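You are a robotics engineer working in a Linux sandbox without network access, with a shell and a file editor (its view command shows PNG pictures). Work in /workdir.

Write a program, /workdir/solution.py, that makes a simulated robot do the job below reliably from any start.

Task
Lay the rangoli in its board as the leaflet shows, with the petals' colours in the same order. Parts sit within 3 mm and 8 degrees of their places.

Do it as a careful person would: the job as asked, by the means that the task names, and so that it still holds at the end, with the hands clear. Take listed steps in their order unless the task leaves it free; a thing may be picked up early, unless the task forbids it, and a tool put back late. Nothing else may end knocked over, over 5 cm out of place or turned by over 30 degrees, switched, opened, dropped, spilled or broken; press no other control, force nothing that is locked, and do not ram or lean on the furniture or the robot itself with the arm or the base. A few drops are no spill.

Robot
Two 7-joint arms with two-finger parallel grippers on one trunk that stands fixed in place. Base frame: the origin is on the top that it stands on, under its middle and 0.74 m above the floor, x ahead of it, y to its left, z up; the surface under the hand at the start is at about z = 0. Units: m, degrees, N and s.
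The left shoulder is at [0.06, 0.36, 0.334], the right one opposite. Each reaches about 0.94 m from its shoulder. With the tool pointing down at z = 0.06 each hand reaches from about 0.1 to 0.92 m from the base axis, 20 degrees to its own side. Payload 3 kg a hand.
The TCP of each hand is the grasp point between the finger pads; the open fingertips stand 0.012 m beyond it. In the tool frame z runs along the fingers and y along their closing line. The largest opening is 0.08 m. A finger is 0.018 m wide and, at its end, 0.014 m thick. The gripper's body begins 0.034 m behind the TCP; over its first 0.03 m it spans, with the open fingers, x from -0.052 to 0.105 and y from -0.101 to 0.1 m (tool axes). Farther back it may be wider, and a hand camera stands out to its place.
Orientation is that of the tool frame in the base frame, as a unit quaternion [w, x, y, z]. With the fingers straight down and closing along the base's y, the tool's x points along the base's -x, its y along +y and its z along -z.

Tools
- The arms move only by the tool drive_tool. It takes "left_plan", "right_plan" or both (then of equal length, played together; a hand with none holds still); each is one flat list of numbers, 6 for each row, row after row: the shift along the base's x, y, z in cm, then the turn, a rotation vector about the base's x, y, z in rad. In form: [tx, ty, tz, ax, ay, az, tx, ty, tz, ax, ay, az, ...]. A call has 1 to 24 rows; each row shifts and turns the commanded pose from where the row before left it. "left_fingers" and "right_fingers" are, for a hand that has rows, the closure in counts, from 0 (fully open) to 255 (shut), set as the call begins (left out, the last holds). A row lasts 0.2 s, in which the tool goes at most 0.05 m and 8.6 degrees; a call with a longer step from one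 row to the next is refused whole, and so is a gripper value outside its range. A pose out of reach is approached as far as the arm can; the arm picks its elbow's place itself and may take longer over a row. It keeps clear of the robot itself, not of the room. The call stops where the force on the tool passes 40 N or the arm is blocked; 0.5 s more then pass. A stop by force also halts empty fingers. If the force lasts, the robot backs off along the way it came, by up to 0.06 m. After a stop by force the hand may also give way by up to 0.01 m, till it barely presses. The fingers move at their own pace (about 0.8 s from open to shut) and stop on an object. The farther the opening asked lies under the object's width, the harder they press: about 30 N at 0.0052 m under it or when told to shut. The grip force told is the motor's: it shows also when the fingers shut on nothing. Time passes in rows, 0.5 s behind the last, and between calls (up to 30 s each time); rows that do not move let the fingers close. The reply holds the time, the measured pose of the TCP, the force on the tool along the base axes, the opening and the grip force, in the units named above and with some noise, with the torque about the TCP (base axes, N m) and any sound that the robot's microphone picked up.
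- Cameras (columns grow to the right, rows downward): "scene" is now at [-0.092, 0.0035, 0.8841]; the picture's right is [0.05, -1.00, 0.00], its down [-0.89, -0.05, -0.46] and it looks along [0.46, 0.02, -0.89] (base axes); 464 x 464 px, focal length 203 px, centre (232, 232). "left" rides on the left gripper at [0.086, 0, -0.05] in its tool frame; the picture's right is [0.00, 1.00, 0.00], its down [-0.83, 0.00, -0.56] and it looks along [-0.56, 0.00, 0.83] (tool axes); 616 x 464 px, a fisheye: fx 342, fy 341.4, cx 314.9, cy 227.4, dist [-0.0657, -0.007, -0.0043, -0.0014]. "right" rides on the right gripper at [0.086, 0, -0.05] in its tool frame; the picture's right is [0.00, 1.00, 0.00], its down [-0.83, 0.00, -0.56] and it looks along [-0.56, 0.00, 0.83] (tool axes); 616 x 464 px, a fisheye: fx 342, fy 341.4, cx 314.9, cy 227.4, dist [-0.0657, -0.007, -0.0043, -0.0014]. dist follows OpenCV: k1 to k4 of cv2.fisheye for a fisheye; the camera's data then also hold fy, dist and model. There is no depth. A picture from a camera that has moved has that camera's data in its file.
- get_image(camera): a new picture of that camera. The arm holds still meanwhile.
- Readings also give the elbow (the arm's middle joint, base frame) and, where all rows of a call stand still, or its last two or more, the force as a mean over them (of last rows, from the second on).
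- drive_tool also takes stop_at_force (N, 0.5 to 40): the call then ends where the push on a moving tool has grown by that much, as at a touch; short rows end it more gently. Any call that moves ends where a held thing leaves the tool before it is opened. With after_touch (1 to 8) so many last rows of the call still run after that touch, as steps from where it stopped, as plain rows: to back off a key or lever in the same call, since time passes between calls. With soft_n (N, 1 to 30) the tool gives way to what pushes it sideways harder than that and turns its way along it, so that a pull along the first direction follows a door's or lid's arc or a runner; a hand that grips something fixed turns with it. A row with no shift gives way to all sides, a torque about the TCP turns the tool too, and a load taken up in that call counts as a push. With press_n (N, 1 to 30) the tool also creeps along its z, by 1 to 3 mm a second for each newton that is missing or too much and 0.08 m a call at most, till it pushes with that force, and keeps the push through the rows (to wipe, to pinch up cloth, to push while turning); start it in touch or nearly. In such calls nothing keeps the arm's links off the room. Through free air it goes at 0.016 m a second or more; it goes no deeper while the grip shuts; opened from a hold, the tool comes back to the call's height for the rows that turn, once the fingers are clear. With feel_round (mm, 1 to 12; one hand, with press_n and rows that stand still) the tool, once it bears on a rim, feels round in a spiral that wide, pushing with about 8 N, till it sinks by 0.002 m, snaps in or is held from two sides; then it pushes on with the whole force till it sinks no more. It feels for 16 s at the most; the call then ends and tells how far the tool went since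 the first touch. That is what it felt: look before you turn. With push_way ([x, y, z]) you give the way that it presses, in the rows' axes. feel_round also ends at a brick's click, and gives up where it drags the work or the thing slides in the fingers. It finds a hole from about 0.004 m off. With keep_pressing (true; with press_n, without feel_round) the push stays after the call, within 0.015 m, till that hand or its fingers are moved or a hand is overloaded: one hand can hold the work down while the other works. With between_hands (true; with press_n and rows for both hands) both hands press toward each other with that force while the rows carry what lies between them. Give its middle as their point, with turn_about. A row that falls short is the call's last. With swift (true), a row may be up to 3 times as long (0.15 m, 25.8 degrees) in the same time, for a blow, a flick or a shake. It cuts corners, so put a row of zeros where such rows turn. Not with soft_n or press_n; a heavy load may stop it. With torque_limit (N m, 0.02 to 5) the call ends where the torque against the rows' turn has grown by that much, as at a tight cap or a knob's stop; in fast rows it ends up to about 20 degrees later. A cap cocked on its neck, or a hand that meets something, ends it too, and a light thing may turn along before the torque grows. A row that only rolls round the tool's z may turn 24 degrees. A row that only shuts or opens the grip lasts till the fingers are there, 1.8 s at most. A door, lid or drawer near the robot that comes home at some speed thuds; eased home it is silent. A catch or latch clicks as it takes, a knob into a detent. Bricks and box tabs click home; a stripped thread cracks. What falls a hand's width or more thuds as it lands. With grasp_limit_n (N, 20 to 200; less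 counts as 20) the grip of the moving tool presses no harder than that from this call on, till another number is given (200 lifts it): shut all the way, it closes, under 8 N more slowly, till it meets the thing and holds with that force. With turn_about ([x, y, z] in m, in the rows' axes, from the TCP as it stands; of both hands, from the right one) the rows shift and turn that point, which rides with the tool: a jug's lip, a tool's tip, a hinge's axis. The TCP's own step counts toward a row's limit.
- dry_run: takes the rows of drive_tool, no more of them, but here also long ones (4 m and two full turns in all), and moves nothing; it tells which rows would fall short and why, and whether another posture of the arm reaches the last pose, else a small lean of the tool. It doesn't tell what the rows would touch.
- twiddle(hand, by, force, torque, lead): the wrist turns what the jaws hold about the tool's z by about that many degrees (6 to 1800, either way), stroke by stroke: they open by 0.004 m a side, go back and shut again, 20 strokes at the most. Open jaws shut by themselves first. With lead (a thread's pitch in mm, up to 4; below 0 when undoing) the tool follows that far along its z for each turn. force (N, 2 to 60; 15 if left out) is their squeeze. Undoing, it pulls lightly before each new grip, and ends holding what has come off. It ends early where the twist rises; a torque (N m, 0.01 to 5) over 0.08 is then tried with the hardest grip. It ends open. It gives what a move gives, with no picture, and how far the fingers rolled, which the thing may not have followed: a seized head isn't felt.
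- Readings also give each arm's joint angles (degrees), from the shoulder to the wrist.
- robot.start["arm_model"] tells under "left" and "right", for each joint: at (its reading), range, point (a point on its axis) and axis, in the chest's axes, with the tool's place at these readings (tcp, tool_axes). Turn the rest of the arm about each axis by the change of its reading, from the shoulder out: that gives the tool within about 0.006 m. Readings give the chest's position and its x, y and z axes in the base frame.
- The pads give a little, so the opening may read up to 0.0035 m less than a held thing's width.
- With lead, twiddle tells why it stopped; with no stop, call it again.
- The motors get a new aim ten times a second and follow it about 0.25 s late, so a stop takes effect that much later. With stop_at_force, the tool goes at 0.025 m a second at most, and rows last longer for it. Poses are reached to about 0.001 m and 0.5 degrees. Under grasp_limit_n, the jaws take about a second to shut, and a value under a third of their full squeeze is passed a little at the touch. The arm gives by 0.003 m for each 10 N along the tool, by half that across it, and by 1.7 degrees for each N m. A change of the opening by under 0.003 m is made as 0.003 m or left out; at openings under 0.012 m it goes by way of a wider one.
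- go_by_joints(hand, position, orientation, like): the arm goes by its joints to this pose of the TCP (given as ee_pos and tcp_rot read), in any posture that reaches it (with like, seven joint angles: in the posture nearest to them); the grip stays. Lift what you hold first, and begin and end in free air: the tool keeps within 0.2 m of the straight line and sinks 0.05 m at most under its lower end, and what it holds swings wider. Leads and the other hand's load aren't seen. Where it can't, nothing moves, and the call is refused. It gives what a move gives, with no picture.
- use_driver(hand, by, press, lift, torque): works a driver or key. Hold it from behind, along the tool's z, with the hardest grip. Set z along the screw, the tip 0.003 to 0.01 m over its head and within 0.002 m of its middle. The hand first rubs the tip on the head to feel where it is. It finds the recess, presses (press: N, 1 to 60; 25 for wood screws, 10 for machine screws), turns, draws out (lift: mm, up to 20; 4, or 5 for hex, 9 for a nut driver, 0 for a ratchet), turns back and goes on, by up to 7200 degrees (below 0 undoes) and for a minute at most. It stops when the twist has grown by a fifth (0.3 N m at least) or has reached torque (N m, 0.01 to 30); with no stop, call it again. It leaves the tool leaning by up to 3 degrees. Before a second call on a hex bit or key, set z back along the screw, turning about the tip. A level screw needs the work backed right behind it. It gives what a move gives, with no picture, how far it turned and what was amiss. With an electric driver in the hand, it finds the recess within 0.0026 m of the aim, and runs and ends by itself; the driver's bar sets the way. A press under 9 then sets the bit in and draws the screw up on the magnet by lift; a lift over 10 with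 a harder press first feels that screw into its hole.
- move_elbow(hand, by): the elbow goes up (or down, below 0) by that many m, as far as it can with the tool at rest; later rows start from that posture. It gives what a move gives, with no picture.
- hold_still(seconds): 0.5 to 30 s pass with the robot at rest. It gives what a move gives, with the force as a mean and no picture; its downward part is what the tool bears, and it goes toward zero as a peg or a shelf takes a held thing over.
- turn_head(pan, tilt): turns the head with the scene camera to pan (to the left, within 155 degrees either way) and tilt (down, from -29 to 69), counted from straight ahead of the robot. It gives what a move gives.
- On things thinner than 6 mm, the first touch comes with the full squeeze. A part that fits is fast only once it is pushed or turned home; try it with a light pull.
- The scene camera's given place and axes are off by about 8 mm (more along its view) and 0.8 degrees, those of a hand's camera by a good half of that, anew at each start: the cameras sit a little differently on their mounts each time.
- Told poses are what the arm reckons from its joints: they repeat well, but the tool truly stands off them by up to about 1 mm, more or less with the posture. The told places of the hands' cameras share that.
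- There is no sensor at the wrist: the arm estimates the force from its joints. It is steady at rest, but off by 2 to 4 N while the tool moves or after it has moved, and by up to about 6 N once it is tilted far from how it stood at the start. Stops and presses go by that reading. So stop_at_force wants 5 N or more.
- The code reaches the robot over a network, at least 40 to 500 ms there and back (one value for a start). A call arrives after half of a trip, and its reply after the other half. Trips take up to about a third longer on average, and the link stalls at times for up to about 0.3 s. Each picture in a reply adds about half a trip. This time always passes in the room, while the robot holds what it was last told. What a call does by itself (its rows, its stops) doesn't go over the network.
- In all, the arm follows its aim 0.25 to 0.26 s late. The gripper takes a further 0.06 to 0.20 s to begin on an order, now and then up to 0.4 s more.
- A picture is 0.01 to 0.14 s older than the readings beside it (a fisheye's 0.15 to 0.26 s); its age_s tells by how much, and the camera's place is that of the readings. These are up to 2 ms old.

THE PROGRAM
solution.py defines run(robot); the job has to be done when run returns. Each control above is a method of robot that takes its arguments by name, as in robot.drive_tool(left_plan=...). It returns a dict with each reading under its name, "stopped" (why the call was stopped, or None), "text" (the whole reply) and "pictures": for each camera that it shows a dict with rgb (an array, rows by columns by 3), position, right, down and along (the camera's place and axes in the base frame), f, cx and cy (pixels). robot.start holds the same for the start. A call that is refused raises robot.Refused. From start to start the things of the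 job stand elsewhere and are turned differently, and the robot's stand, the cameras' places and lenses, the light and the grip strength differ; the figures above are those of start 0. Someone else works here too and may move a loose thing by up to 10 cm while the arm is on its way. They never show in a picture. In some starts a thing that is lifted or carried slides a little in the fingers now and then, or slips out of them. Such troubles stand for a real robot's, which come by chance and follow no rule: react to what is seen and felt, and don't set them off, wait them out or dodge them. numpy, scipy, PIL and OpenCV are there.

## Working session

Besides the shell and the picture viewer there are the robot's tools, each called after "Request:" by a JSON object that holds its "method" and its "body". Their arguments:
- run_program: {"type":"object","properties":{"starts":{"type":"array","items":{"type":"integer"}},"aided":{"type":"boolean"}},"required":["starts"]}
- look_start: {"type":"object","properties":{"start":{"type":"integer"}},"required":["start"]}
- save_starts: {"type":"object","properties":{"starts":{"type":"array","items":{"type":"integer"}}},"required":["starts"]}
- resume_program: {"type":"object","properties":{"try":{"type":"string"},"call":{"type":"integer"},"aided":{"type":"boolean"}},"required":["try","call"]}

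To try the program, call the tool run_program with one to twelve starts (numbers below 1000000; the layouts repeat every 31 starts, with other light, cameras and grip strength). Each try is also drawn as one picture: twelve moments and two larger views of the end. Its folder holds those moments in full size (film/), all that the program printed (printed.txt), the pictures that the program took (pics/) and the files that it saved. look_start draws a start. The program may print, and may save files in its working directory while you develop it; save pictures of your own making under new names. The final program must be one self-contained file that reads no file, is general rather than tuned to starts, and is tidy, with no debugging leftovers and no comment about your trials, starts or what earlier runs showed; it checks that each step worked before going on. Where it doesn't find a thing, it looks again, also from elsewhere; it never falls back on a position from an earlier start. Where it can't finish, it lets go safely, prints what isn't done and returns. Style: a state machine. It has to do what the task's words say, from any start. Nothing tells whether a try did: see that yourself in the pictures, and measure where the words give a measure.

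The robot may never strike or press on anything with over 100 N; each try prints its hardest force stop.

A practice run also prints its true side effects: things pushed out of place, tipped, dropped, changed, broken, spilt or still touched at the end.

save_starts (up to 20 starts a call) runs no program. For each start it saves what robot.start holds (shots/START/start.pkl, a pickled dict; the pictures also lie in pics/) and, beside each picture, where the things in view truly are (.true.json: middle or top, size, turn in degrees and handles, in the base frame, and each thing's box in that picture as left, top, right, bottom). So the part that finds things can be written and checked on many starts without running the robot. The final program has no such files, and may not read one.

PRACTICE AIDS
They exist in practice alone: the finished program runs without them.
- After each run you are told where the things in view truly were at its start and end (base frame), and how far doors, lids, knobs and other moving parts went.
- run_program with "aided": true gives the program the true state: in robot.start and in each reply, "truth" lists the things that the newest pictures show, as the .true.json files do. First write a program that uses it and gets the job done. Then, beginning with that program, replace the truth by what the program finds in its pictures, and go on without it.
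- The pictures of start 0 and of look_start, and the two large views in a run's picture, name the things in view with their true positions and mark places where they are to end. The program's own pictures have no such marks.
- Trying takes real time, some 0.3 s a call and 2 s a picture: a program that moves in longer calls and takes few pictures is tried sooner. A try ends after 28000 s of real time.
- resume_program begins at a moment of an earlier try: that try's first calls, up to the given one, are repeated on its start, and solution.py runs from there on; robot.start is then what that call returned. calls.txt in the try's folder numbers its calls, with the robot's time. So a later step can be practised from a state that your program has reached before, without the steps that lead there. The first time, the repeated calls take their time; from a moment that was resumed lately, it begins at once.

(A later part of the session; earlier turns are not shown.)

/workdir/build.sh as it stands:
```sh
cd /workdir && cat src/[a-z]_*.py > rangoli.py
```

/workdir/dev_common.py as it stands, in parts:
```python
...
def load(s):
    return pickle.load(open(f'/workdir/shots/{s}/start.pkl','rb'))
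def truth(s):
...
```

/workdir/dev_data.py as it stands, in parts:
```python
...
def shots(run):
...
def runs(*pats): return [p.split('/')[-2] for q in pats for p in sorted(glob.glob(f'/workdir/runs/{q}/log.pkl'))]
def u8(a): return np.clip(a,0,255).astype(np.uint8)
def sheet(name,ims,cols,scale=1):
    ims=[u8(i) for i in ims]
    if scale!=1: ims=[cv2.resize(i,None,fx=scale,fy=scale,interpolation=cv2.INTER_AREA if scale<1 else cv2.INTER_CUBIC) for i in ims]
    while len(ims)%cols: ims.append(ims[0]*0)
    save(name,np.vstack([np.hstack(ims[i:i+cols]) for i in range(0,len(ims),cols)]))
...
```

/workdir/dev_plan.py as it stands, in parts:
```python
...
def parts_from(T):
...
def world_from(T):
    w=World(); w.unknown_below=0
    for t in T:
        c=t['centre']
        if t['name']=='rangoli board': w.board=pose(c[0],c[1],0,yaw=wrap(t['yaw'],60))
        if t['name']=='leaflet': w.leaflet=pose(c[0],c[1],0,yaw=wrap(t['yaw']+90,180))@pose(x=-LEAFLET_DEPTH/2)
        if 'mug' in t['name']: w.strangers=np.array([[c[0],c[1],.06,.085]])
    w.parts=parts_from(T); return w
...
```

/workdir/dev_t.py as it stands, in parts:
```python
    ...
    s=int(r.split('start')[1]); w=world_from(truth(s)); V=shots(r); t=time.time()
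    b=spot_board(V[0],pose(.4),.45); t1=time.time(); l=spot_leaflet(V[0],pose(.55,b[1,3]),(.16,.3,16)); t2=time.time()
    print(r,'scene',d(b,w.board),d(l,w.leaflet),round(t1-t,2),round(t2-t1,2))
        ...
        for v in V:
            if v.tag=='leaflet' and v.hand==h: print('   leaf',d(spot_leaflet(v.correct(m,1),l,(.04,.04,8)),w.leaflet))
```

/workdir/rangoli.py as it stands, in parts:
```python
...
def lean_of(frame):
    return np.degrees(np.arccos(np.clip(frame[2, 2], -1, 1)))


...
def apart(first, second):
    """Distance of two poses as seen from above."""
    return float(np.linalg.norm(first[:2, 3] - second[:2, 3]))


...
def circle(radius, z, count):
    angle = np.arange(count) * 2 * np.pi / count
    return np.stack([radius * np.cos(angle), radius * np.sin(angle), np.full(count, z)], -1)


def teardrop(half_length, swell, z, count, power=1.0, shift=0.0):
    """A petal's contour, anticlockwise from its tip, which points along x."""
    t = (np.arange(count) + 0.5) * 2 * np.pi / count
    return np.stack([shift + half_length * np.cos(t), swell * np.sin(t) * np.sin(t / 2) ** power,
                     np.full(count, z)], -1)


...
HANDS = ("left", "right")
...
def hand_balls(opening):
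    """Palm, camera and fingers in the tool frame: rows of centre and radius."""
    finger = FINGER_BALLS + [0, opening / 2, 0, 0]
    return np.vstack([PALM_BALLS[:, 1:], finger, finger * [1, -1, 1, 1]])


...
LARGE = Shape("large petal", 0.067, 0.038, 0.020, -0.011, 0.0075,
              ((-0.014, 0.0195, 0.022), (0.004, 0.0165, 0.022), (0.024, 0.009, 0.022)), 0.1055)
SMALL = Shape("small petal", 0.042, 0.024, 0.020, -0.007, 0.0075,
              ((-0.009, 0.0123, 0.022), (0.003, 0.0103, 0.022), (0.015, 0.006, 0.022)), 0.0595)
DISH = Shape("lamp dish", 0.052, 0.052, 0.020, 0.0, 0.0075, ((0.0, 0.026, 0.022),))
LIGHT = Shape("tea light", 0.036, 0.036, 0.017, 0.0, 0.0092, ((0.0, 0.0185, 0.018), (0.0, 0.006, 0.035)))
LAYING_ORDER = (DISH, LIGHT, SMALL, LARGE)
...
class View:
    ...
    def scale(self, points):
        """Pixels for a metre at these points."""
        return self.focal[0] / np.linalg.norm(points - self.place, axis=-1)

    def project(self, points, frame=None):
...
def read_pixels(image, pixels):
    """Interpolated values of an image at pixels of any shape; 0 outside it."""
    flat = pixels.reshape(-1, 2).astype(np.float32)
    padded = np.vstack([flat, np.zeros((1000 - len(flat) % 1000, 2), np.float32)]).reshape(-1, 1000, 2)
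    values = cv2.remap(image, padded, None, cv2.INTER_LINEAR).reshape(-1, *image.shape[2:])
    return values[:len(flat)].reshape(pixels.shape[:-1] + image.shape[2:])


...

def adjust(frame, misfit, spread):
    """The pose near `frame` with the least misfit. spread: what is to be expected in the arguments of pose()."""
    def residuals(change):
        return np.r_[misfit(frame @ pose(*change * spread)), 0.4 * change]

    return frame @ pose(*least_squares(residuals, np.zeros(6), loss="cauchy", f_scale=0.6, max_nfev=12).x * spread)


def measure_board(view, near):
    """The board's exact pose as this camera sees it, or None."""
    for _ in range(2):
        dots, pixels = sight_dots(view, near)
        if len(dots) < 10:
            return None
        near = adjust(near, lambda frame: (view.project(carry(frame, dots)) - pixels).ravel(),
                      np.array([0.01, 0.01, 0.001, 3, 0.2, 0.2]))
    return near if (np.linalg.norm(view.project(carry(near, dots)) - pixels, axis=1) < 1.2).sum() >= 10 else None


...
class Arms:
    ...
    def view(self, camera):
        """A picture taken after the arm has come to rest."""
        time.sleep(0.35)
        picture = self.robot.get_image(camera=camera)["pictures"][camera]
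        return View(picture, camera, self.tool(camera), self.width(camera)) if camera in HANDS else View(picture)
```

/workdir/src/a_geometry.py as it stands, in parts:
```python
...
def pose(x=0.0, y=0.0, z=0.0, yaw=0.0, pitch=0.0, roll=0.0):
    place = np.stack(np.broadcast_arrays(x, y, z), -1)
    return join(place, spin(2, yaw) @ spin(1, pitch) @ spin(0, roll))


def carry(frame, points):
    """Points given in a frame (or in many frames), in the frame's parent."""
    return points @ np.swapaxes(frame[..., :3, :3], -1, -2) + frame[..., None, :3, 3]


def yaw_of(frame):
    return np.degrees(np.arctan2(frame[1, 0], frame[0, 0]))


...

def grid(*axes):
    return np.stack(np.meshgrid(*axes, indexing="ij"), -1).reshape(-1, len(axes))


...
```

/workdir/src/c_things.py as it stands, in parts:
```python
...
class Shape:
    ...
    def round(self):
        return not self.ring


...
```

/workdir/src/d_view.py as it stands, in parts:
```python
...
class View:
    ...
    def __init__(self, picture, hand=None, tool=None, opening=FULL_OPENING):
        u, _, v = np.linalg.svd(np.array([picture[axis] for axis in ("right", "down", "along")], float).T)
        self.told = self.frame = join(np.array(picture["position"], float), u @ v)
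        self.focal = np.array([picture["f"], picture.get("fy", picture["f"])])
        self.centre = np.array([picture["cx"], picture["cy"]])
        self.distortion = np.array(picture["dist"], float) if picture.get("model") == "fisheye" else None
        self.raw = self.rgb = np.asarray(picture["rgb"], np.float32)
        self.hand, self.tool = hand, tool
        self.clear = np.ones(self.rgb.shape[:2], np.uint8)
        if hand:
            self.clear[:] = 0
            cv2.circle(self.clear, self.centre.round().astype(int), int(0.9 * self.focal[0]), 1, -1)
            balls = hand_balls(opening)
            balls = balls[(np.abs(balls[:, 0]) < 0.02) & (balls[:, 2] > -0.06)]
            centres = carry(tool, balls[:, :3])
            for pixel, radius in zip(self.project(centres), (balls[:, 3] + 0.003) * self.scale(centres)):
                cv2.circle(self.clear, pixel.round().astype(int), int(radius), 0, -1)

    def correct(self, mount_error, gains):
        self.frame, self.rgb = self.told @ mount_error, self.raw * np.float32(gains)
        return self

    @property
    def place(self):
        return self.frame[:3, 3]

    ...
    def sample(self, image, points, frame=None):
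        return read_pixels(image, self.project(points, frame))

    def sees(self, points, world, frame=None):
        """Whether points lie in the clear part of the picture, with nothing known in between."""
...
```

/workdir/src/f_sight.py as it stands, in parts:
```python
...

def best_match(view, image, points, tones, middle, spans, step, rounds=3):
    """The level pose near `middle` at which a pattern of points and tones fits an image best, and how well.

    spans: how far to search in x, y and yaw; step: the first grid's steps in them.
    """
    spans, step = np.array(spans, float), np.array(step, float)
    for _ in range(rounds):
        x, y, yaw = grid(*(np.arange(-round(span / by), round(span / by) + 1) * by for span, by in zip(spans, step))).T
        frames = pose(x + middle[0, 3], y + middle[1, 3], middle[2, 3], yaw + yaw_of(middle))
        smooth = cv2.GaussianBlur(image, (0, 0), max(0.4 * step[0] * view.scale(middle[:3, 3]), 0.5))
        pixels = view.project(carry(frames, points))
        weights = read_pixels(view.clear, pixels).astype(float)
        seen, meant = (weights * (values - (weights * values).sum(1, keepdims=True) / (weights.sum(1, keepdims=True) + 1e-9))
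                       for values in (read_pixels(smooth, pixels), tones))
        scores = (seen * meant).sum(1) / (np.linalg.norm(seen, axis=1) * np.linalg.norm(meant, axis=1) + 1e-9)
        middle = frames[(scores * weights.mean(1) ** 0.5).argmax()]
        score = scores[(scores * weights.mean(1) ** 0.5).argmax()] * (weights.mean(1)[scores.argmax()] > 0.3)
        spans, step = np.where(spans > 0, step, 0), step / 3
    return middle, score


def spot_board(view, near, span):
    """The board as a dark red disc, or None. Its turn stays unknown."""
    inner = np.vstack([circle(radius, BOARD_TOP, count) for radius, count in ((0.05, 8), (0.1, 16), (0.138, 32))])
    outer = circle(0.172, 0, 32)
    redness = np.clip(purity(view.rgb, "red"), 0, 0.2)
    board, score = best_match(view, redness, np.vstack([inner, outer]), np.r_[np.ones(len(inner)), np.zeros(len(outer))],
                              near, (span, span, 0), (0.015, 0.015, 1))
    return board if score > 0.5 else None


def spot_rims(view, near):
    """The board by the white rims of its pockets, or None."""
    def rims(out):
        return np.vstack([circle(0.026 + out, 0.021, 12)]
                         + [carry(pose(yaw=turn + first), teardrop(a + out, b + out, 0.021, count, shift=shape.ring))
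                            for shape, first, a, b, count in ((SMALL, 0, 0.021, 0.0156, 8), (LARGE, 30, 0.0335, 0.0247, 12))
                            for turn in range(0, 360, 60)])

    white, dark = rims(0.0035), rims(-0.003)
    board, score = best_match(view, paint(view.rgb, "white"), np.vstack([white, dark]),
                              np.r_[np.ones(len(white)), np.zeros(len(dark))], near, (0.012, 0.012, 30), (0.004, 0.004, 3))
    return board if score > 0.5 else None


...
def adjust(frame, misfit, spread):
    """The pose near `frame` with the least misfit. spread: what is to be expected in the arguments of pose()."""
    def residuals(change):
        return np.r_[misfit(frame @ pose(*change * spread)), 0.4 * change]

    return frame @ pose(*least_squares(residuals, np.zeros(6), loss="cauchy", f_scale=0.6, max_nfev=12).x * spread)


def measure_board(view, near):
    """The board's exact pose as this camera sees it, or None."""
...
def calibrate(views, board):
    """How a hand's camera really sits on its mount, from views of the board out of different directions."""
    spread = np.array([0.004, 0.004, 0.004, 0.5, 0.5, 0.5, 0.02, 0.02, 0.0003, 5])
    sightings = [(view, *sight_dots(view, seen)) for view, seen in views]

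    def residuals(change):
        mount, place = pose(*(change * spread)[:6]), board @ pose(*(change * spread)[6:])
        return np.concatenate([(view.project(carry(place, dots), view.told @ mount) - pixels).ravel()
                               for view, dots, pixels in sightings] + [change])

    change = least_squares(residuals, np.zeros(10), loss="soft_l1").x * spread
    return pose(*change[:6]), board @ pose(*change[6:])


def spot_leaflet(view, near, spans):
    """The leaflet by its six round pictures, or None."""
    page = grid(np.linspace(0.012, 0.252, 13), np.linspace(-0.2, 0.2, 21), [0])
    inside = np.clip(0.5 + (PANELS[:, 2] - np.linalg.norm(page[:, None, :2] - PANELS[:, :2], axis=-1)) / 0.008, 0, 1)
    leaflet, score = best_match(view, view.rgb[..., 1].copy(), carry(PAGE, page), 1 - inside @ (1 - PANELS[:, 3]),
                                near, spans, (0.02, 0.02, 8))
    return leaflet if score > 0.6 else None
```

```bash
cd /workdir && python - <<'E'
p='src/f_sight.py'; s=open(p).read()
a=s.index('def best_match'); b=s.index('def spot_board')
s=s[:a]+'''def spread_of(spans, steps):
    """Changes of pose on a grid: spans and steps go with the first arguments of pose()."""
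    return grid(*(np.arange(-round(span / step), round(span / step) + 1) * step for span, step in zip(spans, steps)))


def best_match(view, image, points, tones, near, spans, steps):
    """The level pose at which a pattern of points and tones fits an image best, and how well (up to 1)."""
    spans, steps = np.array(spans, float), np.array(steps, float)
    for _ in range(3):
        frames = pose(*(spread_of(spans, steps) + [*near[:3, 3], yaw_of(near)]).T)
        smooth = cv2.GaussianBlur(image, (0, 0), max(0.4 * steps[0] * view.scale(near[:3, 3]), 0.5))
        pixels = view.project(carry(frames, points))
        shown = read_pixels(view.clear, pixels).astype(float)
        seen, meant = (shown * (values - (shown * values).sum(1, keepdims=True) / (shown.sum(1, keepdims=True) + 1e-9))
                       for values in (read_pixels(smooth, pixels), tones))
        scores = (seen * meant).sum(1) / (np.linalg.norm(seen, axis=1) * np.linalg.norm(meant, axis=1) + 1e-9)
        scores *= np.minimum(shown.mean(1) / 0.5, 1)
        near = frames[scores.argmax()]
        spans, steps = np.where(spans > 0, steps, 0), steps / 3
    return near, scores.max()


'''+s[b:]
s=s.replace("near, (span, span, 0), (0.015, 0.015, 1))","near, (span, span, 0, 0), (0.015, 0.015, 1, 1))")
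s=s.replace("near, (0.012, 0.012, 30), (0.004, 0.004, 3))","near,\n                              (0.016, 0.016, 0.008, 30), (0.004, 0.004, 0.008, 3))")
s=s.replace("near, spans, (0.02, 0.02, 8))","near, spans, (0.02, 0.02, 1, 8))")
s=s.replace("    spread = np.array([0.004, 0.004, 0.004, 0.5, 0.5, 0.5, 0.02, 0.02, 0.0003, 5])\n","    spread = np.array([0.005, 0.005, 0.005, 0.5, 0.5, 0.5, 0.02, 0.02, 0.0001, 5])\n    board = levelled(board)\n")
open(p,'w').write(s)
p='src/a_geometry.py'; s=open(p).read()
s=s.replace("def grid(",'''def levelled(frame, z=0.0):
    return pose(frame[0, 3], frame[1, 3], z, yaw_of(frame))


def grid(''')
open(p,'w').write(s)
E
sed -i 's/(.16,.3,16)/(.16,.3,0,16)/; s/(.04,.04,8)/(.04,.04,0,8)/' dev_t.py
sh build.sh; OMP_NUM_THREADS=1 python dev_t.py
```

```text
011_start1 scene [-4.7 10.   0.  -6. ] [-4.7 15.6  0.  -0.9] 0.05 0.08
    left [ 3.7 -0. ] [ 0.6 -1.8 -1.8  0. ] [ 0.2 -1.5 -6.  -0.2] 43 0.37
    left [-1.3 -1.7] [ 0.4 -0.8 -1.8  0. ] [ 1.  -0.5 -5.7 -0.2] 44 0.32
   mount [-1.71   0.096 -5.911] [-0.036  0.198  0.042] board [-0.9 -0.5 -0.  -0.2] 0.0
    right [2.  8.3] [ 1.6  4.3 11.6 -0.7] [ 1.2  4.9  5.4 -0.7] 48 0.33
   mount [ 0.072 -0.615  5.331] [-0.005 -0.229 -0.034] board [-0.1  5.1  0.  -0.7] 0.0
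   leaf [-0.3  0.   0.  -0.9]
011_start11 scene [-16.7   3.3   0.   28. ] [-18.7   7.7   0.    0.7] 0.03 0.05
    left [  3.3 -11.7] [ 3.3 -4.1 10.7  0.3] [ 2.7 -4.   5.5  0.2] 48 0.32
    left [ 3.3 -1.7] [7.8 1.  8.  0.3] [7.  1.2 3.8 0.3] 35 0.3
    left [ 8.3 -1.7] [-4.1  7.2  8.   0. ] [-2.9  6.7  3.5  0.3] 39 0.32
   mount [1.55  4.016 6.485] [ 0.008 -0.379 -0.141] board [ 0.3  0.4 -0.   0.2] 0.0
    right [-6.7  1.7] [6.2 4.3 9.8 0.3] [4.9 3.9 5.2 0.2] 48 0.32
    right [-3.3  1.7] [ 7.8 -3.2  8.9  0.3] [ 6.9 -2.7  4.8  0.3] 37 0.31
    right [6.7 1.7] [-6.2 -8.1  8.9  0.3] [-5.1 -6.6  4.4  0.3] 41 0.28
   mount [0.071 4.636 7.978] [ 0.129 -0.056  0.124] board [-0.2 -0.5  0.   0.1] 0.0
   leaf [ 5.8  3.3  0.  -0.2]
011_start18 scene [ 19.  -11.7   0.   30. ] [ 9.6 -9.   0.   1.3] 0.03 0.04
    left [5.7 6.7] [-3.7  5.3 -1.8 -0.7] [-4.   6.1 -6.2 -0.6] 48 0.27
    left [-17.7   0. ] [-6.6 -0.4  0.  -0.7] [-7.5  0.3 -3.8 -0.5] 38 0.28
    left [10.7 -8.3] [ 1.3 -6.1  1.8 -0.7] [ 2.4 -6.9 -2.6 -0.4] 41 0.27
   mount [ 0.785 -2.301 -6.496] [ 0.571 -0.298 -0.309] board [ 0.   0.4 -0.  -0.3] 0.0
    right [-7.7  1.7] [ 0.8  3.   6.2 -0.3] [ 0.2  2.5  1.6 -0. ] 48 0.27
    right [ 9.  -1.7] [ 1.  -3.   5.3  0. ] [ 1.1 -2.3  1.9 -0.2] 41 0.29
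    right [ 9.  -1.7] [-1.2 -3.4  5.3  0. ] [-0.7 -2.6  1.5 -0.1] 44 0.28
   mount [3.912 0.06  2.301] [-0.29  -0.534  0.012] board [-0.4 -0.2  0.  -0.3] 0.0
   leaf [ 2.9  2.2  0.  -2.2]
011_start25 scene [ 16.    7.7   0.  -28. ] [ 9.   8.   0.  -1.1] 0.03 0.05
    left [-5.7  1. ] [ 5.9 -1.2  1.8 -0.3] [ 4.6 -0.1 -2.9 -0.3] 48 0.31
    left [7.7 2.7] [-2.1  4.   2.7 -0. ] [-2.3  3.8 -2.1 -0.2] 41 0.28
    left [ 6.  -0.7] [-5.1  0.7  2.7 -0.3] [-4.2  0.7 -2.2 -0.3] 43 0.29
   mount [ 0.853  5.923 -0.709] [ 0.357  0.338 -0.015] board [ 0.5  0.4 -0.  -0.2] 0.0
    right [1. 6.] [ 3.2  3.3 16.  -0.3] [ 3.1  3.7 11.1 -0.4] 48 0.28
    right [-9. -9.] [ 8.8 -0.1 12.4 -0.3] [ 7.9  0.   9.  -0.3] 35 0.27
    right [-4.  -2.3] [-2.2 -8.6 11.6 -0.3] [-2.6 -7.6  8.3 -0.3] 37 0.3
   mount [-0.663  2.392 11.655] [ 0.039 -0.071 -0.132] board [ 0.4  0.4  0.  -0.3] 0.0
   leaf [ 4.6  3.6  0.  -0.2]
011_start28 scene [  6.7  13.    0.  -18. ] [ 2.2  4.8  0.  -0.4] 0.03 0.05
    left [ 6.7 -0.3] [-1.3 -2.6  0.9  0.7] [-1.7 -2.4 -4.4  0.7] 48 0.34
    left [ -3.3 -10.3] [-0.2 -3.2  0.   0.7] [-1.1 -3.1 -3.7  0.7] 37 0.28
    left [11.7  1.3] [ 3.7 -0.9  0.   0.7] [ 4.  -1.  -3.5  0.7] 41 0.28
   mount [-1.969 -1.344 -4.438] [-0.418 -0.2    0.023] board [ 0.6 -0.3  0.   0.6] 0.0
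    right [-1.7  9.7] [-2.6  1.2 -2.7  0.7] [-3.9  1.3 -6.7  0.8] 48 0.3
    right [ 1.7 13. ] [ 0.3  4.1 -3.6  1. ] [-0.2  5.2 -6.4  0.9] 41 0.3
    right [3.3 8. ] [ 2.  -0.4 -3.6  1. ] [ 2.1  0.1 -6.7  0.9] 44 0.29
   mount [ 0.82   0.537 -7.285] [ 0.163 -0.006  0.312] board [-0.2  1.1  0.   0.6] 0.0
   leaf [4.4 2.6 0.  0.4]
011_start4 scene [-12.3  20.7   0.   29. ] [-17.3  19.2   0.   -2.7] 0.03 0.05
    left [14.3  4. ] [4.6 1.8 1.8 0. ] [ 4.6  2.1 -4.  -0. ] 48 0.35
    left [-9.   5.7] [ 0.8  3.9 -0.9 -0.3] [-0.1  4.7 -3.9 -0.1] 37 0.28
    left [ 2.7 -1. ] [-3.1 -1.4  0.   0. ] [-2.6 -2.2 -4.  -0.1] 42 0.27
   mount [ 3.565  0.305 -4.128] [-0.184  0.133 -0.167] board [ 0.7  0.7 -0.   0.1] 0.0
    right [9.3 2.3] [ 0.4 -0.8  0.  -0.3] [-1.  -0.5 -5.6 -0.3] 48 0.28
    right [7.7 0.7] [-1.2 -0.2 -0.9 -0.3] [-1.2  0.1 -5.1 -0.2] 42 0.28
    right [9.3 0.7] [-0.9  0.7 -0.9  0. ] [-0.1  1.5 -4.9 -0.2] 43 0.28
   mount [-3.41   0.04  -5.412] [-0.15   0.562 -0.446] board [0.2 0.1 0.  0.4] 0.0
   leaf [2.7 1.4 0.  0.9]
```

```bash
cd /workdir && sed -i 's/0.026 + out, 0.021, 12/0.026 + out, RIM_TOP, 12/; s/b + out, 0.021, count/b + out, RIM_TOP, count/' src/f_sight.py && git init -q . 2>/dev/null; mv src/f_sight.py src/f_board.py; cat > src/g_parts.py <<'E'
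# ---------------------------------------------------------------- finding the parts

class Marks:
    """Level contours of a part that show in a picture.

    Each is given with the range of slopes in which it shows: how far the camera stands out beyond it, over its height.
    It is either the edge of the part's colour or a white line on it.
    """

    def __init__(self, *contours):
        self.points = np.vstack([points for points, _, _ in contours])
        self.along = np.vstack([np.roll(points, -1, 0) - np.roll(points, 1, 0) for points, _, _ in contours])
        self.along /= np.linalg.norm(self.along, axis=1, keepdims=True)
        self.outward = np.cross(self.along, [0, 0, 1])
        self.slopes = np.array([slopes for points, slopes, _ in contours for _ in points])
        self.line = np.array([kind == "line" for points, _, kind in contours for _ in points])

    def showing(self, view, frames):
        to_camera = carry(np.linalg.inv(frames), view.place[None]) - self.points
        slope = (to_camera * self.outward).sum(-1) / np.maximum(to_camera[..., 2], 0.003)
        return (slope > self.slopes[:, 0]) & (slope < self.slopes[:, 1])


NEAR_SIDE, FAR_SIDE, FAR_IF_STEEP, ALL_ROUND = (0.02, np.inf), (-np.inf, 0.02), (-0.6, 0.02), (-np.inf, np.inf)
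MARKS = {
    LARGE: Marks((teardrop(0.029, 0.0199, 0.021, 36, 1.056, -0.0004), ALL_ROUND, "line"),
                 (teardrop(0.0335, 0.0247, 0.0015, 36), NEAR_SIDE, "edge"),
                 (teardrop(0.0335, 0.0247, 0.0185, 36), FAR_IF_STEEP, "edge")),
    SMALL: Marks((teardrop(0.0161, 0.0106, 0.021, 32, 1.08, -0.0011), ALL_ROUND, "line"),
                 (teardrop(0.021, 0.0156, 0.0015, 32), NEAR_SIDE, "edge"),
                 (teardrop(0.021, 0.0156, 0.0185, 32), FAR_IF_STEEP, "edge")),
    DISH: Marks((circle(0.026, 0.0005, 48), NEAR_SIDE, "edge"), (circle(0.026, 0.0195, 48), FAR_SIDE, "edge")),
    LIGHT: Marks((circle(0.0183, 0.0005, 48), NEAR_SIDE, "edge"), (circle(0.0183, 0.016, 48), FAR_SIDE, "edge"))}
LYING = np.array([0.005, 0.005, 0.0001, 10, 0.1, 0.1])      # what a part's pose may be off by, for adjust()
PERCHED = np.array([0.005, 0.005, 0.002, 10, 4, 4])


def likeliest(view, shape, colour, frames):
    """The one of many poses at which a part's marks stand out best."""
    marks = MARKS[shape]
    inner, outer = (view.project(carry(frames, marks.points + np.where(marks.line, *by)[:, None] * marks.outward))
                    for by in ((0, -0.002), (-0.003, 0.002)))
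    own, white = view.paint(colour), view.paint("white")
    contrast = np.where(marks.line, read_pixels(white, inner) - read_pixels(white, outer),
                        read_pixels(own, inner) - read_pixels(own, outer))
    shown = marks.showing(view, frames) * read_pixels(view.clear, inner) * read_pixels(view.clear, outer)
    return frames[(contrast * shown).sum(1).argmax()]


def trace(view, shape, colour, frame, reach):
    """Looks for a part's marks across their expected places.

    Returns the marks in view, the pixels where they were found, the directions looked in, and their strengths.
    """
    marks = MARKS[shape]
    points = carry(frame, marks.points)
    pixels = view.project(points)
    across = (view.project(carry(frame, marks.points + 1e-4 * marks.along)) - pixels) @ [[0, 1], [-1, 0]]
    across /= np.linalg.norm(across, axis=1, keepdims=True)
    scale = view.scale(frame[:3, 3])
    width = max(0.0009 * scale, 1.2)
    steps = np.linspace(-1, 1, 21) * max(reach * scale, 1.5)

    def profile(image, shift):
        return read_pixels(image, pixels[:, None] + (steps + shift)[:, None] * across[:, None])

    own, white = view.paint(colour), view.paint("white")
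    response = np.where(marks.line[:, None],
                        profile(white, 0) - (profile(white, 1.7 * width) + profile(white, -1.7 * width)) / 2,
                        profile(own, -width) - profile(own, width))
    weights = np.clip(response - 0.7 * response.max(1, keepdims=True), 1e-9, None)
    found = pixels + (weights @ steps / weights.sum(1))[:, None] * across
    shown = marks.showing(view, frame) & profile(view.clear, 0)[:, 5:-5].all(1)
    return shown, found, across, response.max(1)


def fit_part(view, shape, colour, frames, spread):
    """A part near one of the poses, and the share of its marks that were found where they belong."""
    marks, start = MARKS[shape], likeliest(view, shape, colour, frames)
    frame = start
    top = carry(frame, circle(0.3 * shape.width, 0.016, 12) + [shape.waist, 0, 0])
    level = np.percentile(view.sample(view.paint(colour), top), 70)
    for reach in (0.003, 0.002, 0.0012):
        shown, found, across, strength = trace(view, shape, colour, frame, reach)
        used = shown & (strength > 0.12 * level)
        if used.sum() < 12:
            return frame, 0.0

        def misfit(trial):
            return ((view.project(carry(trial, marks.points[used])) - found[used]) * across[used]).sum(1)

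        frame = adjust(start, misfit, spread)
    close = np.abs(misfit(frame)) < max(0.0005 * view.scale(frame[:3, 3]), 0.7)
    return frame, close.sum() / max(shown.sum(), 0.6 * marks.showing(view, frame).sum())
E
mv src/g_arms.py src/h_arms.py
python - <<'E'
p='/workdir/src/d_view.py'; s=open(p).read()
s=s.replace('''        self.hand, self.tool = hand, tool
''','''        self.hand, self.tool, self.paints = hand, tool, {}
''')
s=s.replace('''        self.frame, self.rgb = self.told @ mount_error, self.raw * np.float32(gains)
        return self
''','''        self.frame, self.rgb, self.paints = self.told @ mount_error, self.raw * np.float32(gains), {}
        return self

    def paint(self, colour):
        if colour not in self.paints:
            self.paints[colour] = cv2.GaussianBlur(np.maximum(paint(self.rgb, colour), 0), (0, 0), 0.6)
        return self.paints[colour]
''')
open(p,'w').write(s)
E
cat >> dev_data.py <<'E'
def calibrated(r):
    """views of a run with mount errors from all board-like views, true board yaw convention"""
    import os
    V=shots(r); s=int(r.split('start')[1]); w=world_from(truth(s)); f=f'/workdir/runs/{r}/mount.pkl'
    if not os.path.exists(f):
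        M={}
        for h in HANDS:
            seen=[]
            for v in V:
                if v.hand==h and v.tag in('board','hover','final') and len(seen)<9 and np.linalg.norm(v.place[:2]-w.board[:2,3])<.25:
                    b=spot_rims(v,w.board); b=b if b is None else measure_board(v,b)
                    if b is not None: seen.append((v,b@pose(yaw=-60*round((yaw_of(b)-yaw_of(w.board))/60))))
            M[h]=calibrate(seen,w.board)[0]
        pickle.dump(M,open(f,'wb'))
    M=pickle.load(open(f,'rb'))
    for v in V:
        if v.hand: v.correct(M[v.hand],1)
    return w,V
def around(f,span=.009,turn=180,shape=None):
    c=spread_of((span,span,0,0 if shape.round else turn),(.003,.003,1,10))
    return f@pose(*c.T)
def crop(v,p,f,size=150,half=.05,marks=True):
    c=v.project(carry(p.frame,np.array([[0,0,.01]])))[0]; k=size/(2*half*v.scale(p.frame[:3,3])); A=np.array([[k,0,size/2-k*c[0]],[0,k,size/2-k*c[1]]])
    im=u8(cv2.warpAffine(v.rgb,A,(size,size),flags=cv2.INTER_CUBIC)).copy()
    if f is not None:
        m=MARKS[p.shape]
        for q in v.project(carry(f,m.points[m.showing(v,f)]))*k+A[:,2]: cv2.circle(im,(int(q[0]*8),int(q[1]*8)),7,(0,255,255),-1,cv2.LINE_AA,3)
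    return im
E
sh build.sh; cat > dev_t.py <<'E'
from dev_data import *
rows=[]; ims=[]; t=time.time()
for r in runs('011*'):
    w,V=calibrated(r)
    for v in V:
        if not v.hand: continue
        for p in parts_from(v.truth):
            c=carry(p.frame,np.array([[0,0,.01]])); dist=np.linalg.norm(c[0]-v.place); steep=(v.place[2]-c[0,2])/dist
            held=p.frame[2,3]>.04
            if not v.sees(c,w)[0] and not held or dist>.5 or steep<.5 and not held: continue
            if v.tag in('hover','placed') and dist>.17: continue
            f,q=fit_part(v,p.shape,p.colour,around(p.frame@pose(.002,-.001,0,4),.006,shape=p.shape),PERCHED if held else LYING)
            e=np.linalg.inv(p.frame)@f
            rows.append((p.shape.name,'held' if held else 'board' if p.frame[2,3]>.01 else 'near' if dist<.18 else 'mid' if dist<.33 else 'far',*e[:3,3]*1000,yaw_of(e)*(not p.shape.round),lean_of(e),q))
            if q<.6 or abs(rows[-1][5])>8: 
                im=crop(v,p,f); cv2.putText(im,'%.2f %s %.2f'%(q,rows[-1][1],dist),(2,12),0,.4,(255,255,255)); ims.append(im)
print(len(rows),len(ims),time.time()-t)
for k in sorted({r[:2] for r in rows}):
    a=np.array([r[2:] for r in rows if r[:2]==k]); print(k,len(a),'med',np.median(a,0).round(2),'mad',(1.48*np.median(np.abs(a-np.median(a,0)),0))[:4].round(2),'q10',np.percentile(a[:,-1],10).round(2))
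sheet('a.png',ims[::max(1,len(ims)//60)][:60],10)
E
OMP_NUM_THREADS=1 python dev_t.py
```

```text
509 101 50.123804569244385
('lamp dish', 'board') 25 med [ 0.41 -0.09  0.01  0.    0.03  0.9 ] mad [1.02 0.71 0.02 0.  ] q10 0.75
('lamp dish', 'far') 10 med [-1.12  0.6  -0.    0.    0.01  0.96] mad [1.7  0.83 0.   0.  ] q10 0.91
('lamp dish', 'held') 5 med [1.02 0.11 1.17 0.   0.62 0.86] mad [0.75 0.52 0.64 0.  ] q10 0.86
('lamp dish', 'mid') 4 med [ 0.64  0.48 -0.    0.    0.03  0.9 ] mad [0.83 0.76 0.01 0.  ] q10 0.87
('lamp dish', 'near') 6 med [ 0.2   0.32 -0.01  0.    0.03  0.9 ] mad [0.91 0.63 0.01 0.  ] q10 0.89
('large petal', 'board') 25 med [ 0.09  0.18 -0.03  0.07  0.08  0.65] mad [1.03 0.57 0.05 0.68] q10 0.54
('large petal', 'far') 103 med [-0.35 -0.01 -0.02  0.18  0.04  0.7 ] mad [0.75 0.76 0.01 1.04] q10 0.62
('large petal', 'held') 7 med [ 0.61  0.04 -1.73  0.17  2.94  0.71] mad [5.14 1.22 1.6  0.4 ] q10 0.64
('large petal', 'mid') 13 med [-0.39 -0.24  0.01 -0.04  0.02  0.72] mad [0.25 0.71 0.03 0.37] q10 0.64
('large petal', 'near') 12 med [ 0.14  0.43 -1.48 -0.42  0.13  0.67] mad [0.71 0.96 0.67 0.34] q10 0.64
('small petal', 'board') 84 med [ 0.09  0.03 -0.02  0.08  0.05  0.69] mad [0.7  0.94 0.03 1.03] q10 0.34
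('small petal', 'far') 96 med [ 0.26  0.13 -0.01  0.21  0.03  0.66] mad [1.25 1.62 0.01 1.47] q10 0.37
('small petal', 'held') 14 med [-3.62 -0.63 -2.02 -0.3   3.51  0.74] mad [4.54 0.95 2.25 1.75] q10 0.48
('small petal', 'mid') 24 med [ 0.6   0.51 -0.02  0.12  0.04  0.69] mad [1.25 1.14 0.02 0.97] q10 0.57
('small petal', 'near') 33 med [ 0.41  0.25 -0.07 -0.21  0.08  0.72] mad [0.47 0.89 0.07 0.91] q10 0.39
('tea light', 'board') 22 med [-0.14  0.65  0.03  0.    0.01  0.64] mad [2.04 2.25 0.04 0.  ] q10 0.27
('tea light', 'far') 14 med [ 0.18 -0.7   0.01  0.    0.01  0.76] mad [1.25 1.16 0.   0.  ] q10 0.63
('tea light', 'held') 3 med [0.85 0.48 1.68 0.   1.58 0.73] mad [1.19 1.57 0.03 0.  ] q10 0.51
('tea light', 'mid') 2 med [ 1.96 -0.24  0.03  0.    0.03  0.81] mad [0.14 0.85 0.   0.  ] q10 0.73
('tea light', 'near') 7 med [ 0.67 -1.07  0.07  0.    0.01  0.6 ] mad [0.88 1.08 0.03 0.  ] q10 0.5
```

View /workdir/pics/a.png

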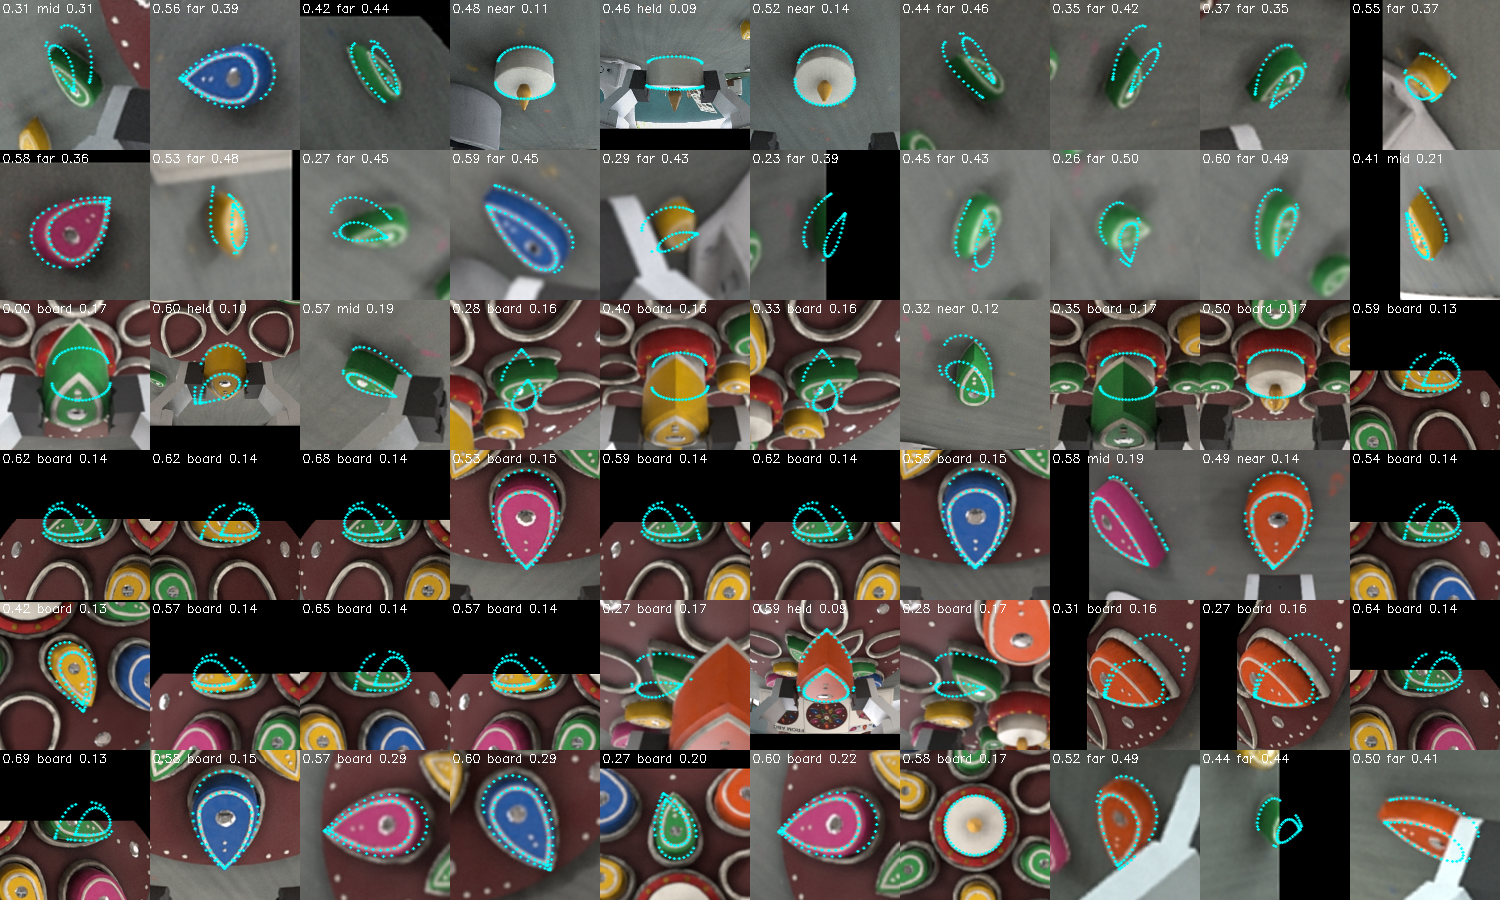

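```bash
cd /workdir && cat > dev_t.py <<'E'
from dev_data import *
import rangoli as R
D={s:[] for s in LAYING_ORDER}
for r in runs('011*'):
    w,V=calibrated(r)
    for v in V:
        if not v.hand or v.tag not in('pick','board','survey','leaflet','hover'): continue
        for p in parts_from(v.truth):
            c=carry(p.frame,np.array([[0,0,.01]])); dist=np.linalg.norm(c[0]-v.place); steep=(v.place[2]-c[0,2])/dist
            held=p.frame[2,3]>.04
            if .005<p.frame[2,3]<.04 or dist>.3 or (not held and (steep<.55 or not v.sees(carry(p.frame,circle(p.shape.length*.6,.01,8)),w).all())): continue
            if not held: p.frame[2,3]=0
            f,q=fit_part(v,p.shape,p.colour,around(p.frame,.003,10,p.shape),PERCHED if held else LYING)
            if not held and apart(f,p.frame)<.004: D[p.shape].append((v,p,f))
def model(sh,x):
    x=x/1000
    if sh.round: return Marks((circle(x[0],x[1],48),NEAR_SIDE,'edge'),(circle(x[2],x[3],48),FAR_SIDE,'edge'))
    n=36 if sh is LARGE else 32
    return Marks((teardrop(x[0],x[1],x[2],n,x[3]*1000,x[4]),ALL_ROUND,'line'),(teardrop(x[5],x[6],x[7],n,x[11]*1000),NEAR_SIDE,'edge'),(teardrop(x[8],x[9],x[10],n,x[11]*1000),FAR_IF_STEEP,'edge'))
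X={LARGE:[29,19.9,21,1.056,-.4,33.5,24.7,1.5,33.5,24.7,18.5,1],SMALL:[16.1,10.6,21,1.08,-1.1,21,15.6,1.5,21,15.6,18.5,1],DISH:[26,.5,26,19.5],LIGHT:[18.3,.5,18.3,16]}
for sh,d in D.items():
    x=np.array(X[sh],float); d=d[:30]
    for it in range(2):
        obs=[(v,f,*trace(v,sh,p.colour,f,.002)) for v,p,f in d]
        def res(y):
            m=model(sh,y[:len(x)]); out=[(y[:len(x)]-X[sh])*.5]
            for k,(v,f,s,u,n,_) in enumerate(obs):
                c=y[len(x)+4*k:][:4]; out+=[((v.project(carry(f@pose(*c[:3]/1000,c[3]),m.points[s]))-u[s])*n[s]).sum(1),c*[.1,.1,3,.01]]
            return np.concatenate(out)
        s=least_squares(res,np.r_[x,np.zeros(4*len(d))],loss='soft_l1',f_scale=.4,max_nfev=12); x=s.x[:len(x)]; MARKS[sh]=model(sh,x)
        d=[(v,p,f@pose(*c[:3]/1000,c[3])) for (v,p,f),c in zip(d,s.x[len(x):].reshape(-1,4))]
    e=np.array([(np.linalg.inv(p.frame)@f)[:3,3]*1000 for v,p,f in d])
    print(sh.name,len(d),x.round(2),np.median(np.abs(s.fun)).round(2),'vs truth',np.median(e,0).round(2),e.std(0).round(2))
    ims=globals().setdefault('I',[]); ims+= [crop(v,p,f,300,sh.length*.7) for v,p,f in sorted(d,key=lambda o:-o[0].scale(o[2][:3,3]))[:5]]
sheet('a.png',ims,5)
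E
OMP_NUM_THREADS=1 python dev_t.py
```

```text
lamp dish 6 [26.16  1.06 26.16 19.26] 0.16 vs truth [ 0.15  0.3  -0.01] [0.87 0.48 0.05]
tea light 6 [18.81  1.91 18.5  16.92] 0.13 vs truth [ 0.07 -0.35  0.04] [0.26 1.06 0.11]
small petal 30 [16.28 10.65 19.75  1.05 -0.84 20.85 15.17  3.4  20.82 14.78 18.57  0.9 ] 0.28 vs truth [ 0.07 -0.   -0.06] [1.16 0.97 0.37]
large petal 8 [29.02 19.98 20.44  1.01 -1.02 34.04 25.34  4.73 36.34 24.28 18.5   0.94] 0.38 vs truth [ 1.1  -0.1  -1.43] [0.71 1.   0.19]
```

View /workdir/pics/a.png

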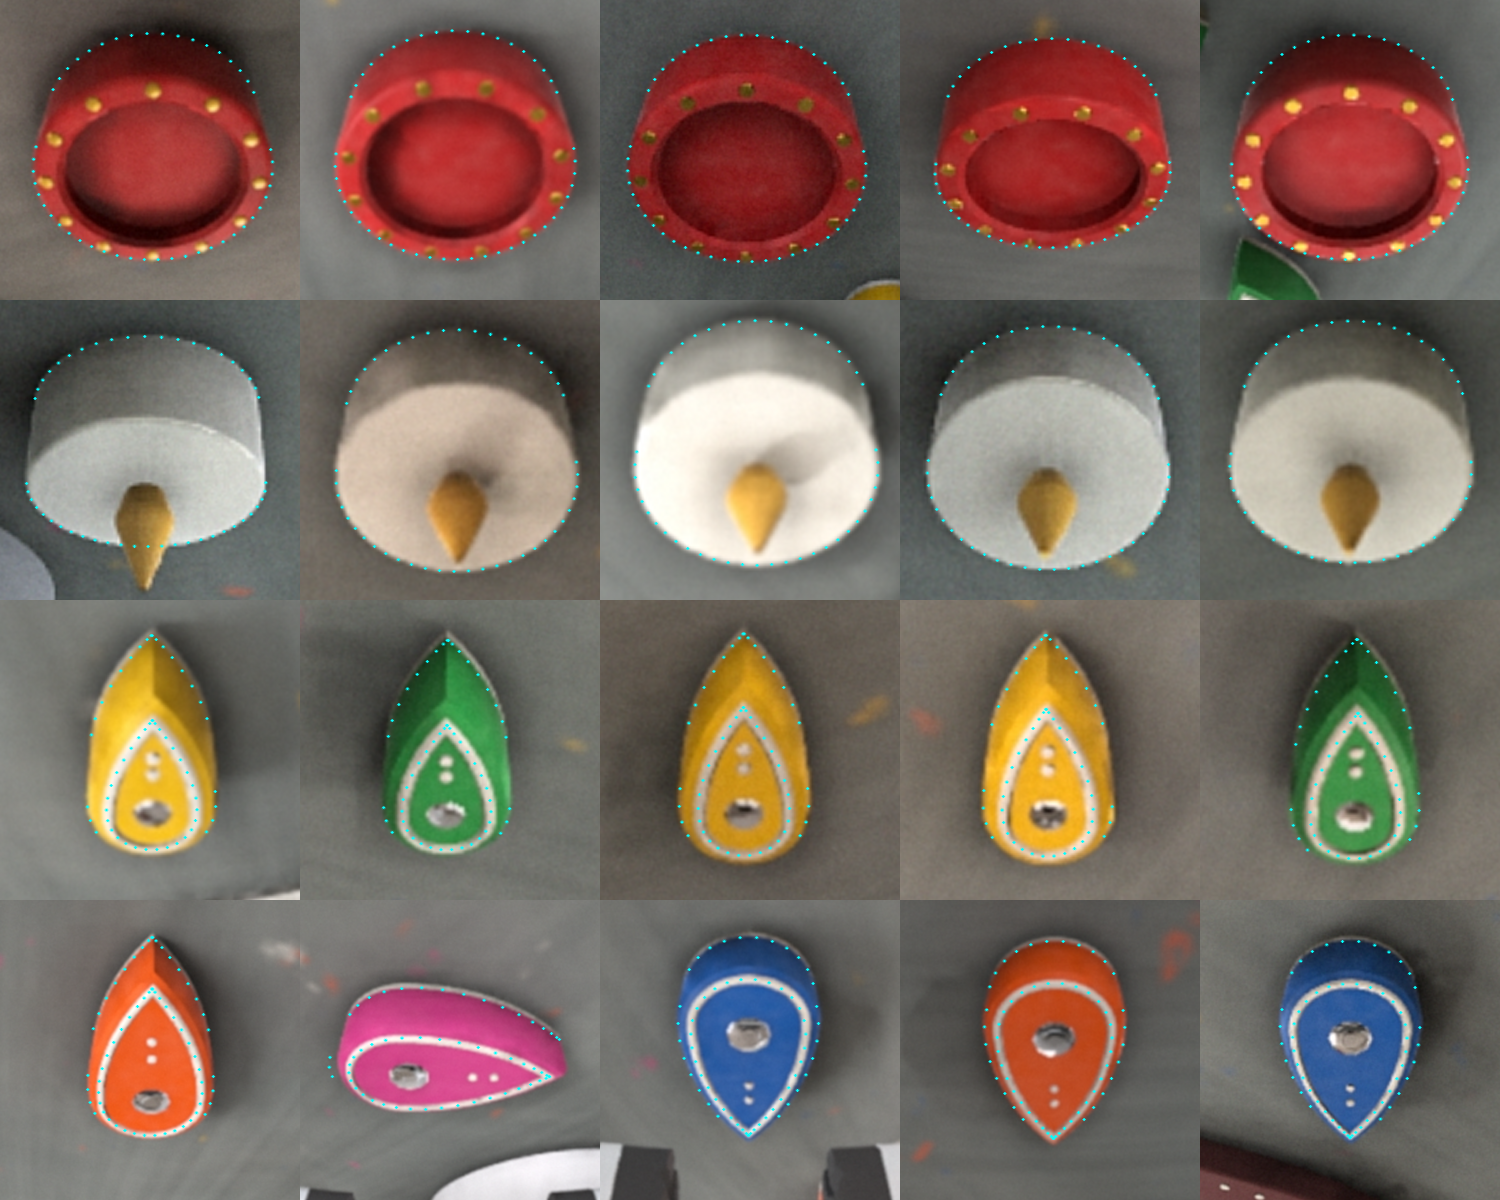

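```bash
cd /workdir && python - <<'E'
p='src/f_board.py'; s=open(p).read()
a=s.index('def adjust'); b=s.index('def measure_board')
s=s[:a]+'''def adjust(frame, misfit, spread):
    """The pose near `frame` with the least misfit in pixels, outliers aside.

    spread: by how much the arguments of pose() may be expected to change.
    """
    change, step = np.zeros(6), 1e-3
    for _ in range(8):
        trials = misfit(frame @ pose(*((change + step * np.eye(7, 6)) * spread).T)).reshape(7, -1)
        error, slopes = trials[6], (trials[:6] - trials[6]) / step
        weighted = slopes / (1 + (error / max(0.6, 1.5 * np.median(np.abs(error)))) ** 2)
        change -= np.linalg.solve(weighted @ slopes.T + np.eye(6), weighted @ error + change)
    return frame @ pose(*change * spread)


'''+s[b:]
s=s.replace("(view.project(carry(frame, dots)) - pixels).ravel(),\n                      np.array","view.project(carry(frame, dots)) - pixels,\n                      np.array")
open(p,'w').write(s)
p='src/g_parts.py'; s=open(p).read()
s=s.replace("* across[used]).sum(1)","* across[used]).sum(-1)")
s=s.replace("0.0199, 0.021, 36, 1.056, -0.0004","0.0199, 0.0197, 36, 1.04, -0.0006").replace("0.0106, 0.021, 32, 1.08, -0.0011","0.0106, 0.0197, 32, 1.05, -0.0008").replace("0.0015, 3","0.0033, 3")
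s=s.replace("(circle(0.0183, 0.0005, 48), NEAR_SIDE, \"edge\"), (circle(0.0183, 0.016, 48), FAR_SIDE","(circle(0.0185, 0.0015, 48), NEAR_SIDE, \"edge\"), (circle(0.0185, 0.017, 48), ALL_ROUND")
open(p,'w').write(s)
p='src/d_view.py'; s=open(p).read()
s=s.replace("            balls = hand_balls(opening)\n","            self.clear[:4] = self.clear[-4:] = 0\n            balls = hand_balls(opening)\n")
open(p,'w').write(s)
p='dev_t.py'; s=open(p).read()
s=s.replace("runs('011*')","runs('011*','010*')").replace("(circle(x[2],x[3],48),FAR_SIDE,'edge')","(circle(x[2],x[3],48),FAR_SIDE if sh is DISH else ALL_ROUND,'edge')")
s=s.replace("dist>.3 or","dist>.38 or").replace("d=d[:30]","d=sorted(d,key=lambda o:-o[0].scale(o[2][:3,3]))[:40]").replace("21,1.056,-.4,33.5,24.7,1.5","19.7,1.04,-.6,33.5,24.7,3.3").replace("21,1.08,-1.1,21,15.6,1.5","19.7,1.05,-.8,21,15.6,3.3")
s=s.replace("c*[.1,.1,3,.01]","c*[.1,.1,1,.01],*[[c[2]*.3]]*30")
open(p,'w').write(s)
E
sh build.sh; OMP_NUM_THREADS=1 python dev_t.py
```

```text
lamp dish 13 [25.86  2.04 25.97 20.01] 0.05 vs truth [ 0.24  0.44 -0.01] [0.76 0.58 0.1 ]
tea light 14 [18.74  2.16 18.4  17.28] 0.09 vs truth [0.03 0.2  0.  ] [0.46 0.8  0.1 ]
small petal 40 [16.18 10.57 20.45  1.05 -0.78 20.63 15.02  4.22 20.56 14.57 19.34  0.89] 0.12 vs truth [ 0.03  0.15 -0.  ] [0.7  0.53 0.41]
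large petal 40 [28.82 19.65 19.92  0.98 -0.72 33.57 24.35  4.28 34.04 24.24 17.65  0.87] 0.14 vs truth [-0.05  0.01 -0.01] [0.68 0.61 0.23]
```

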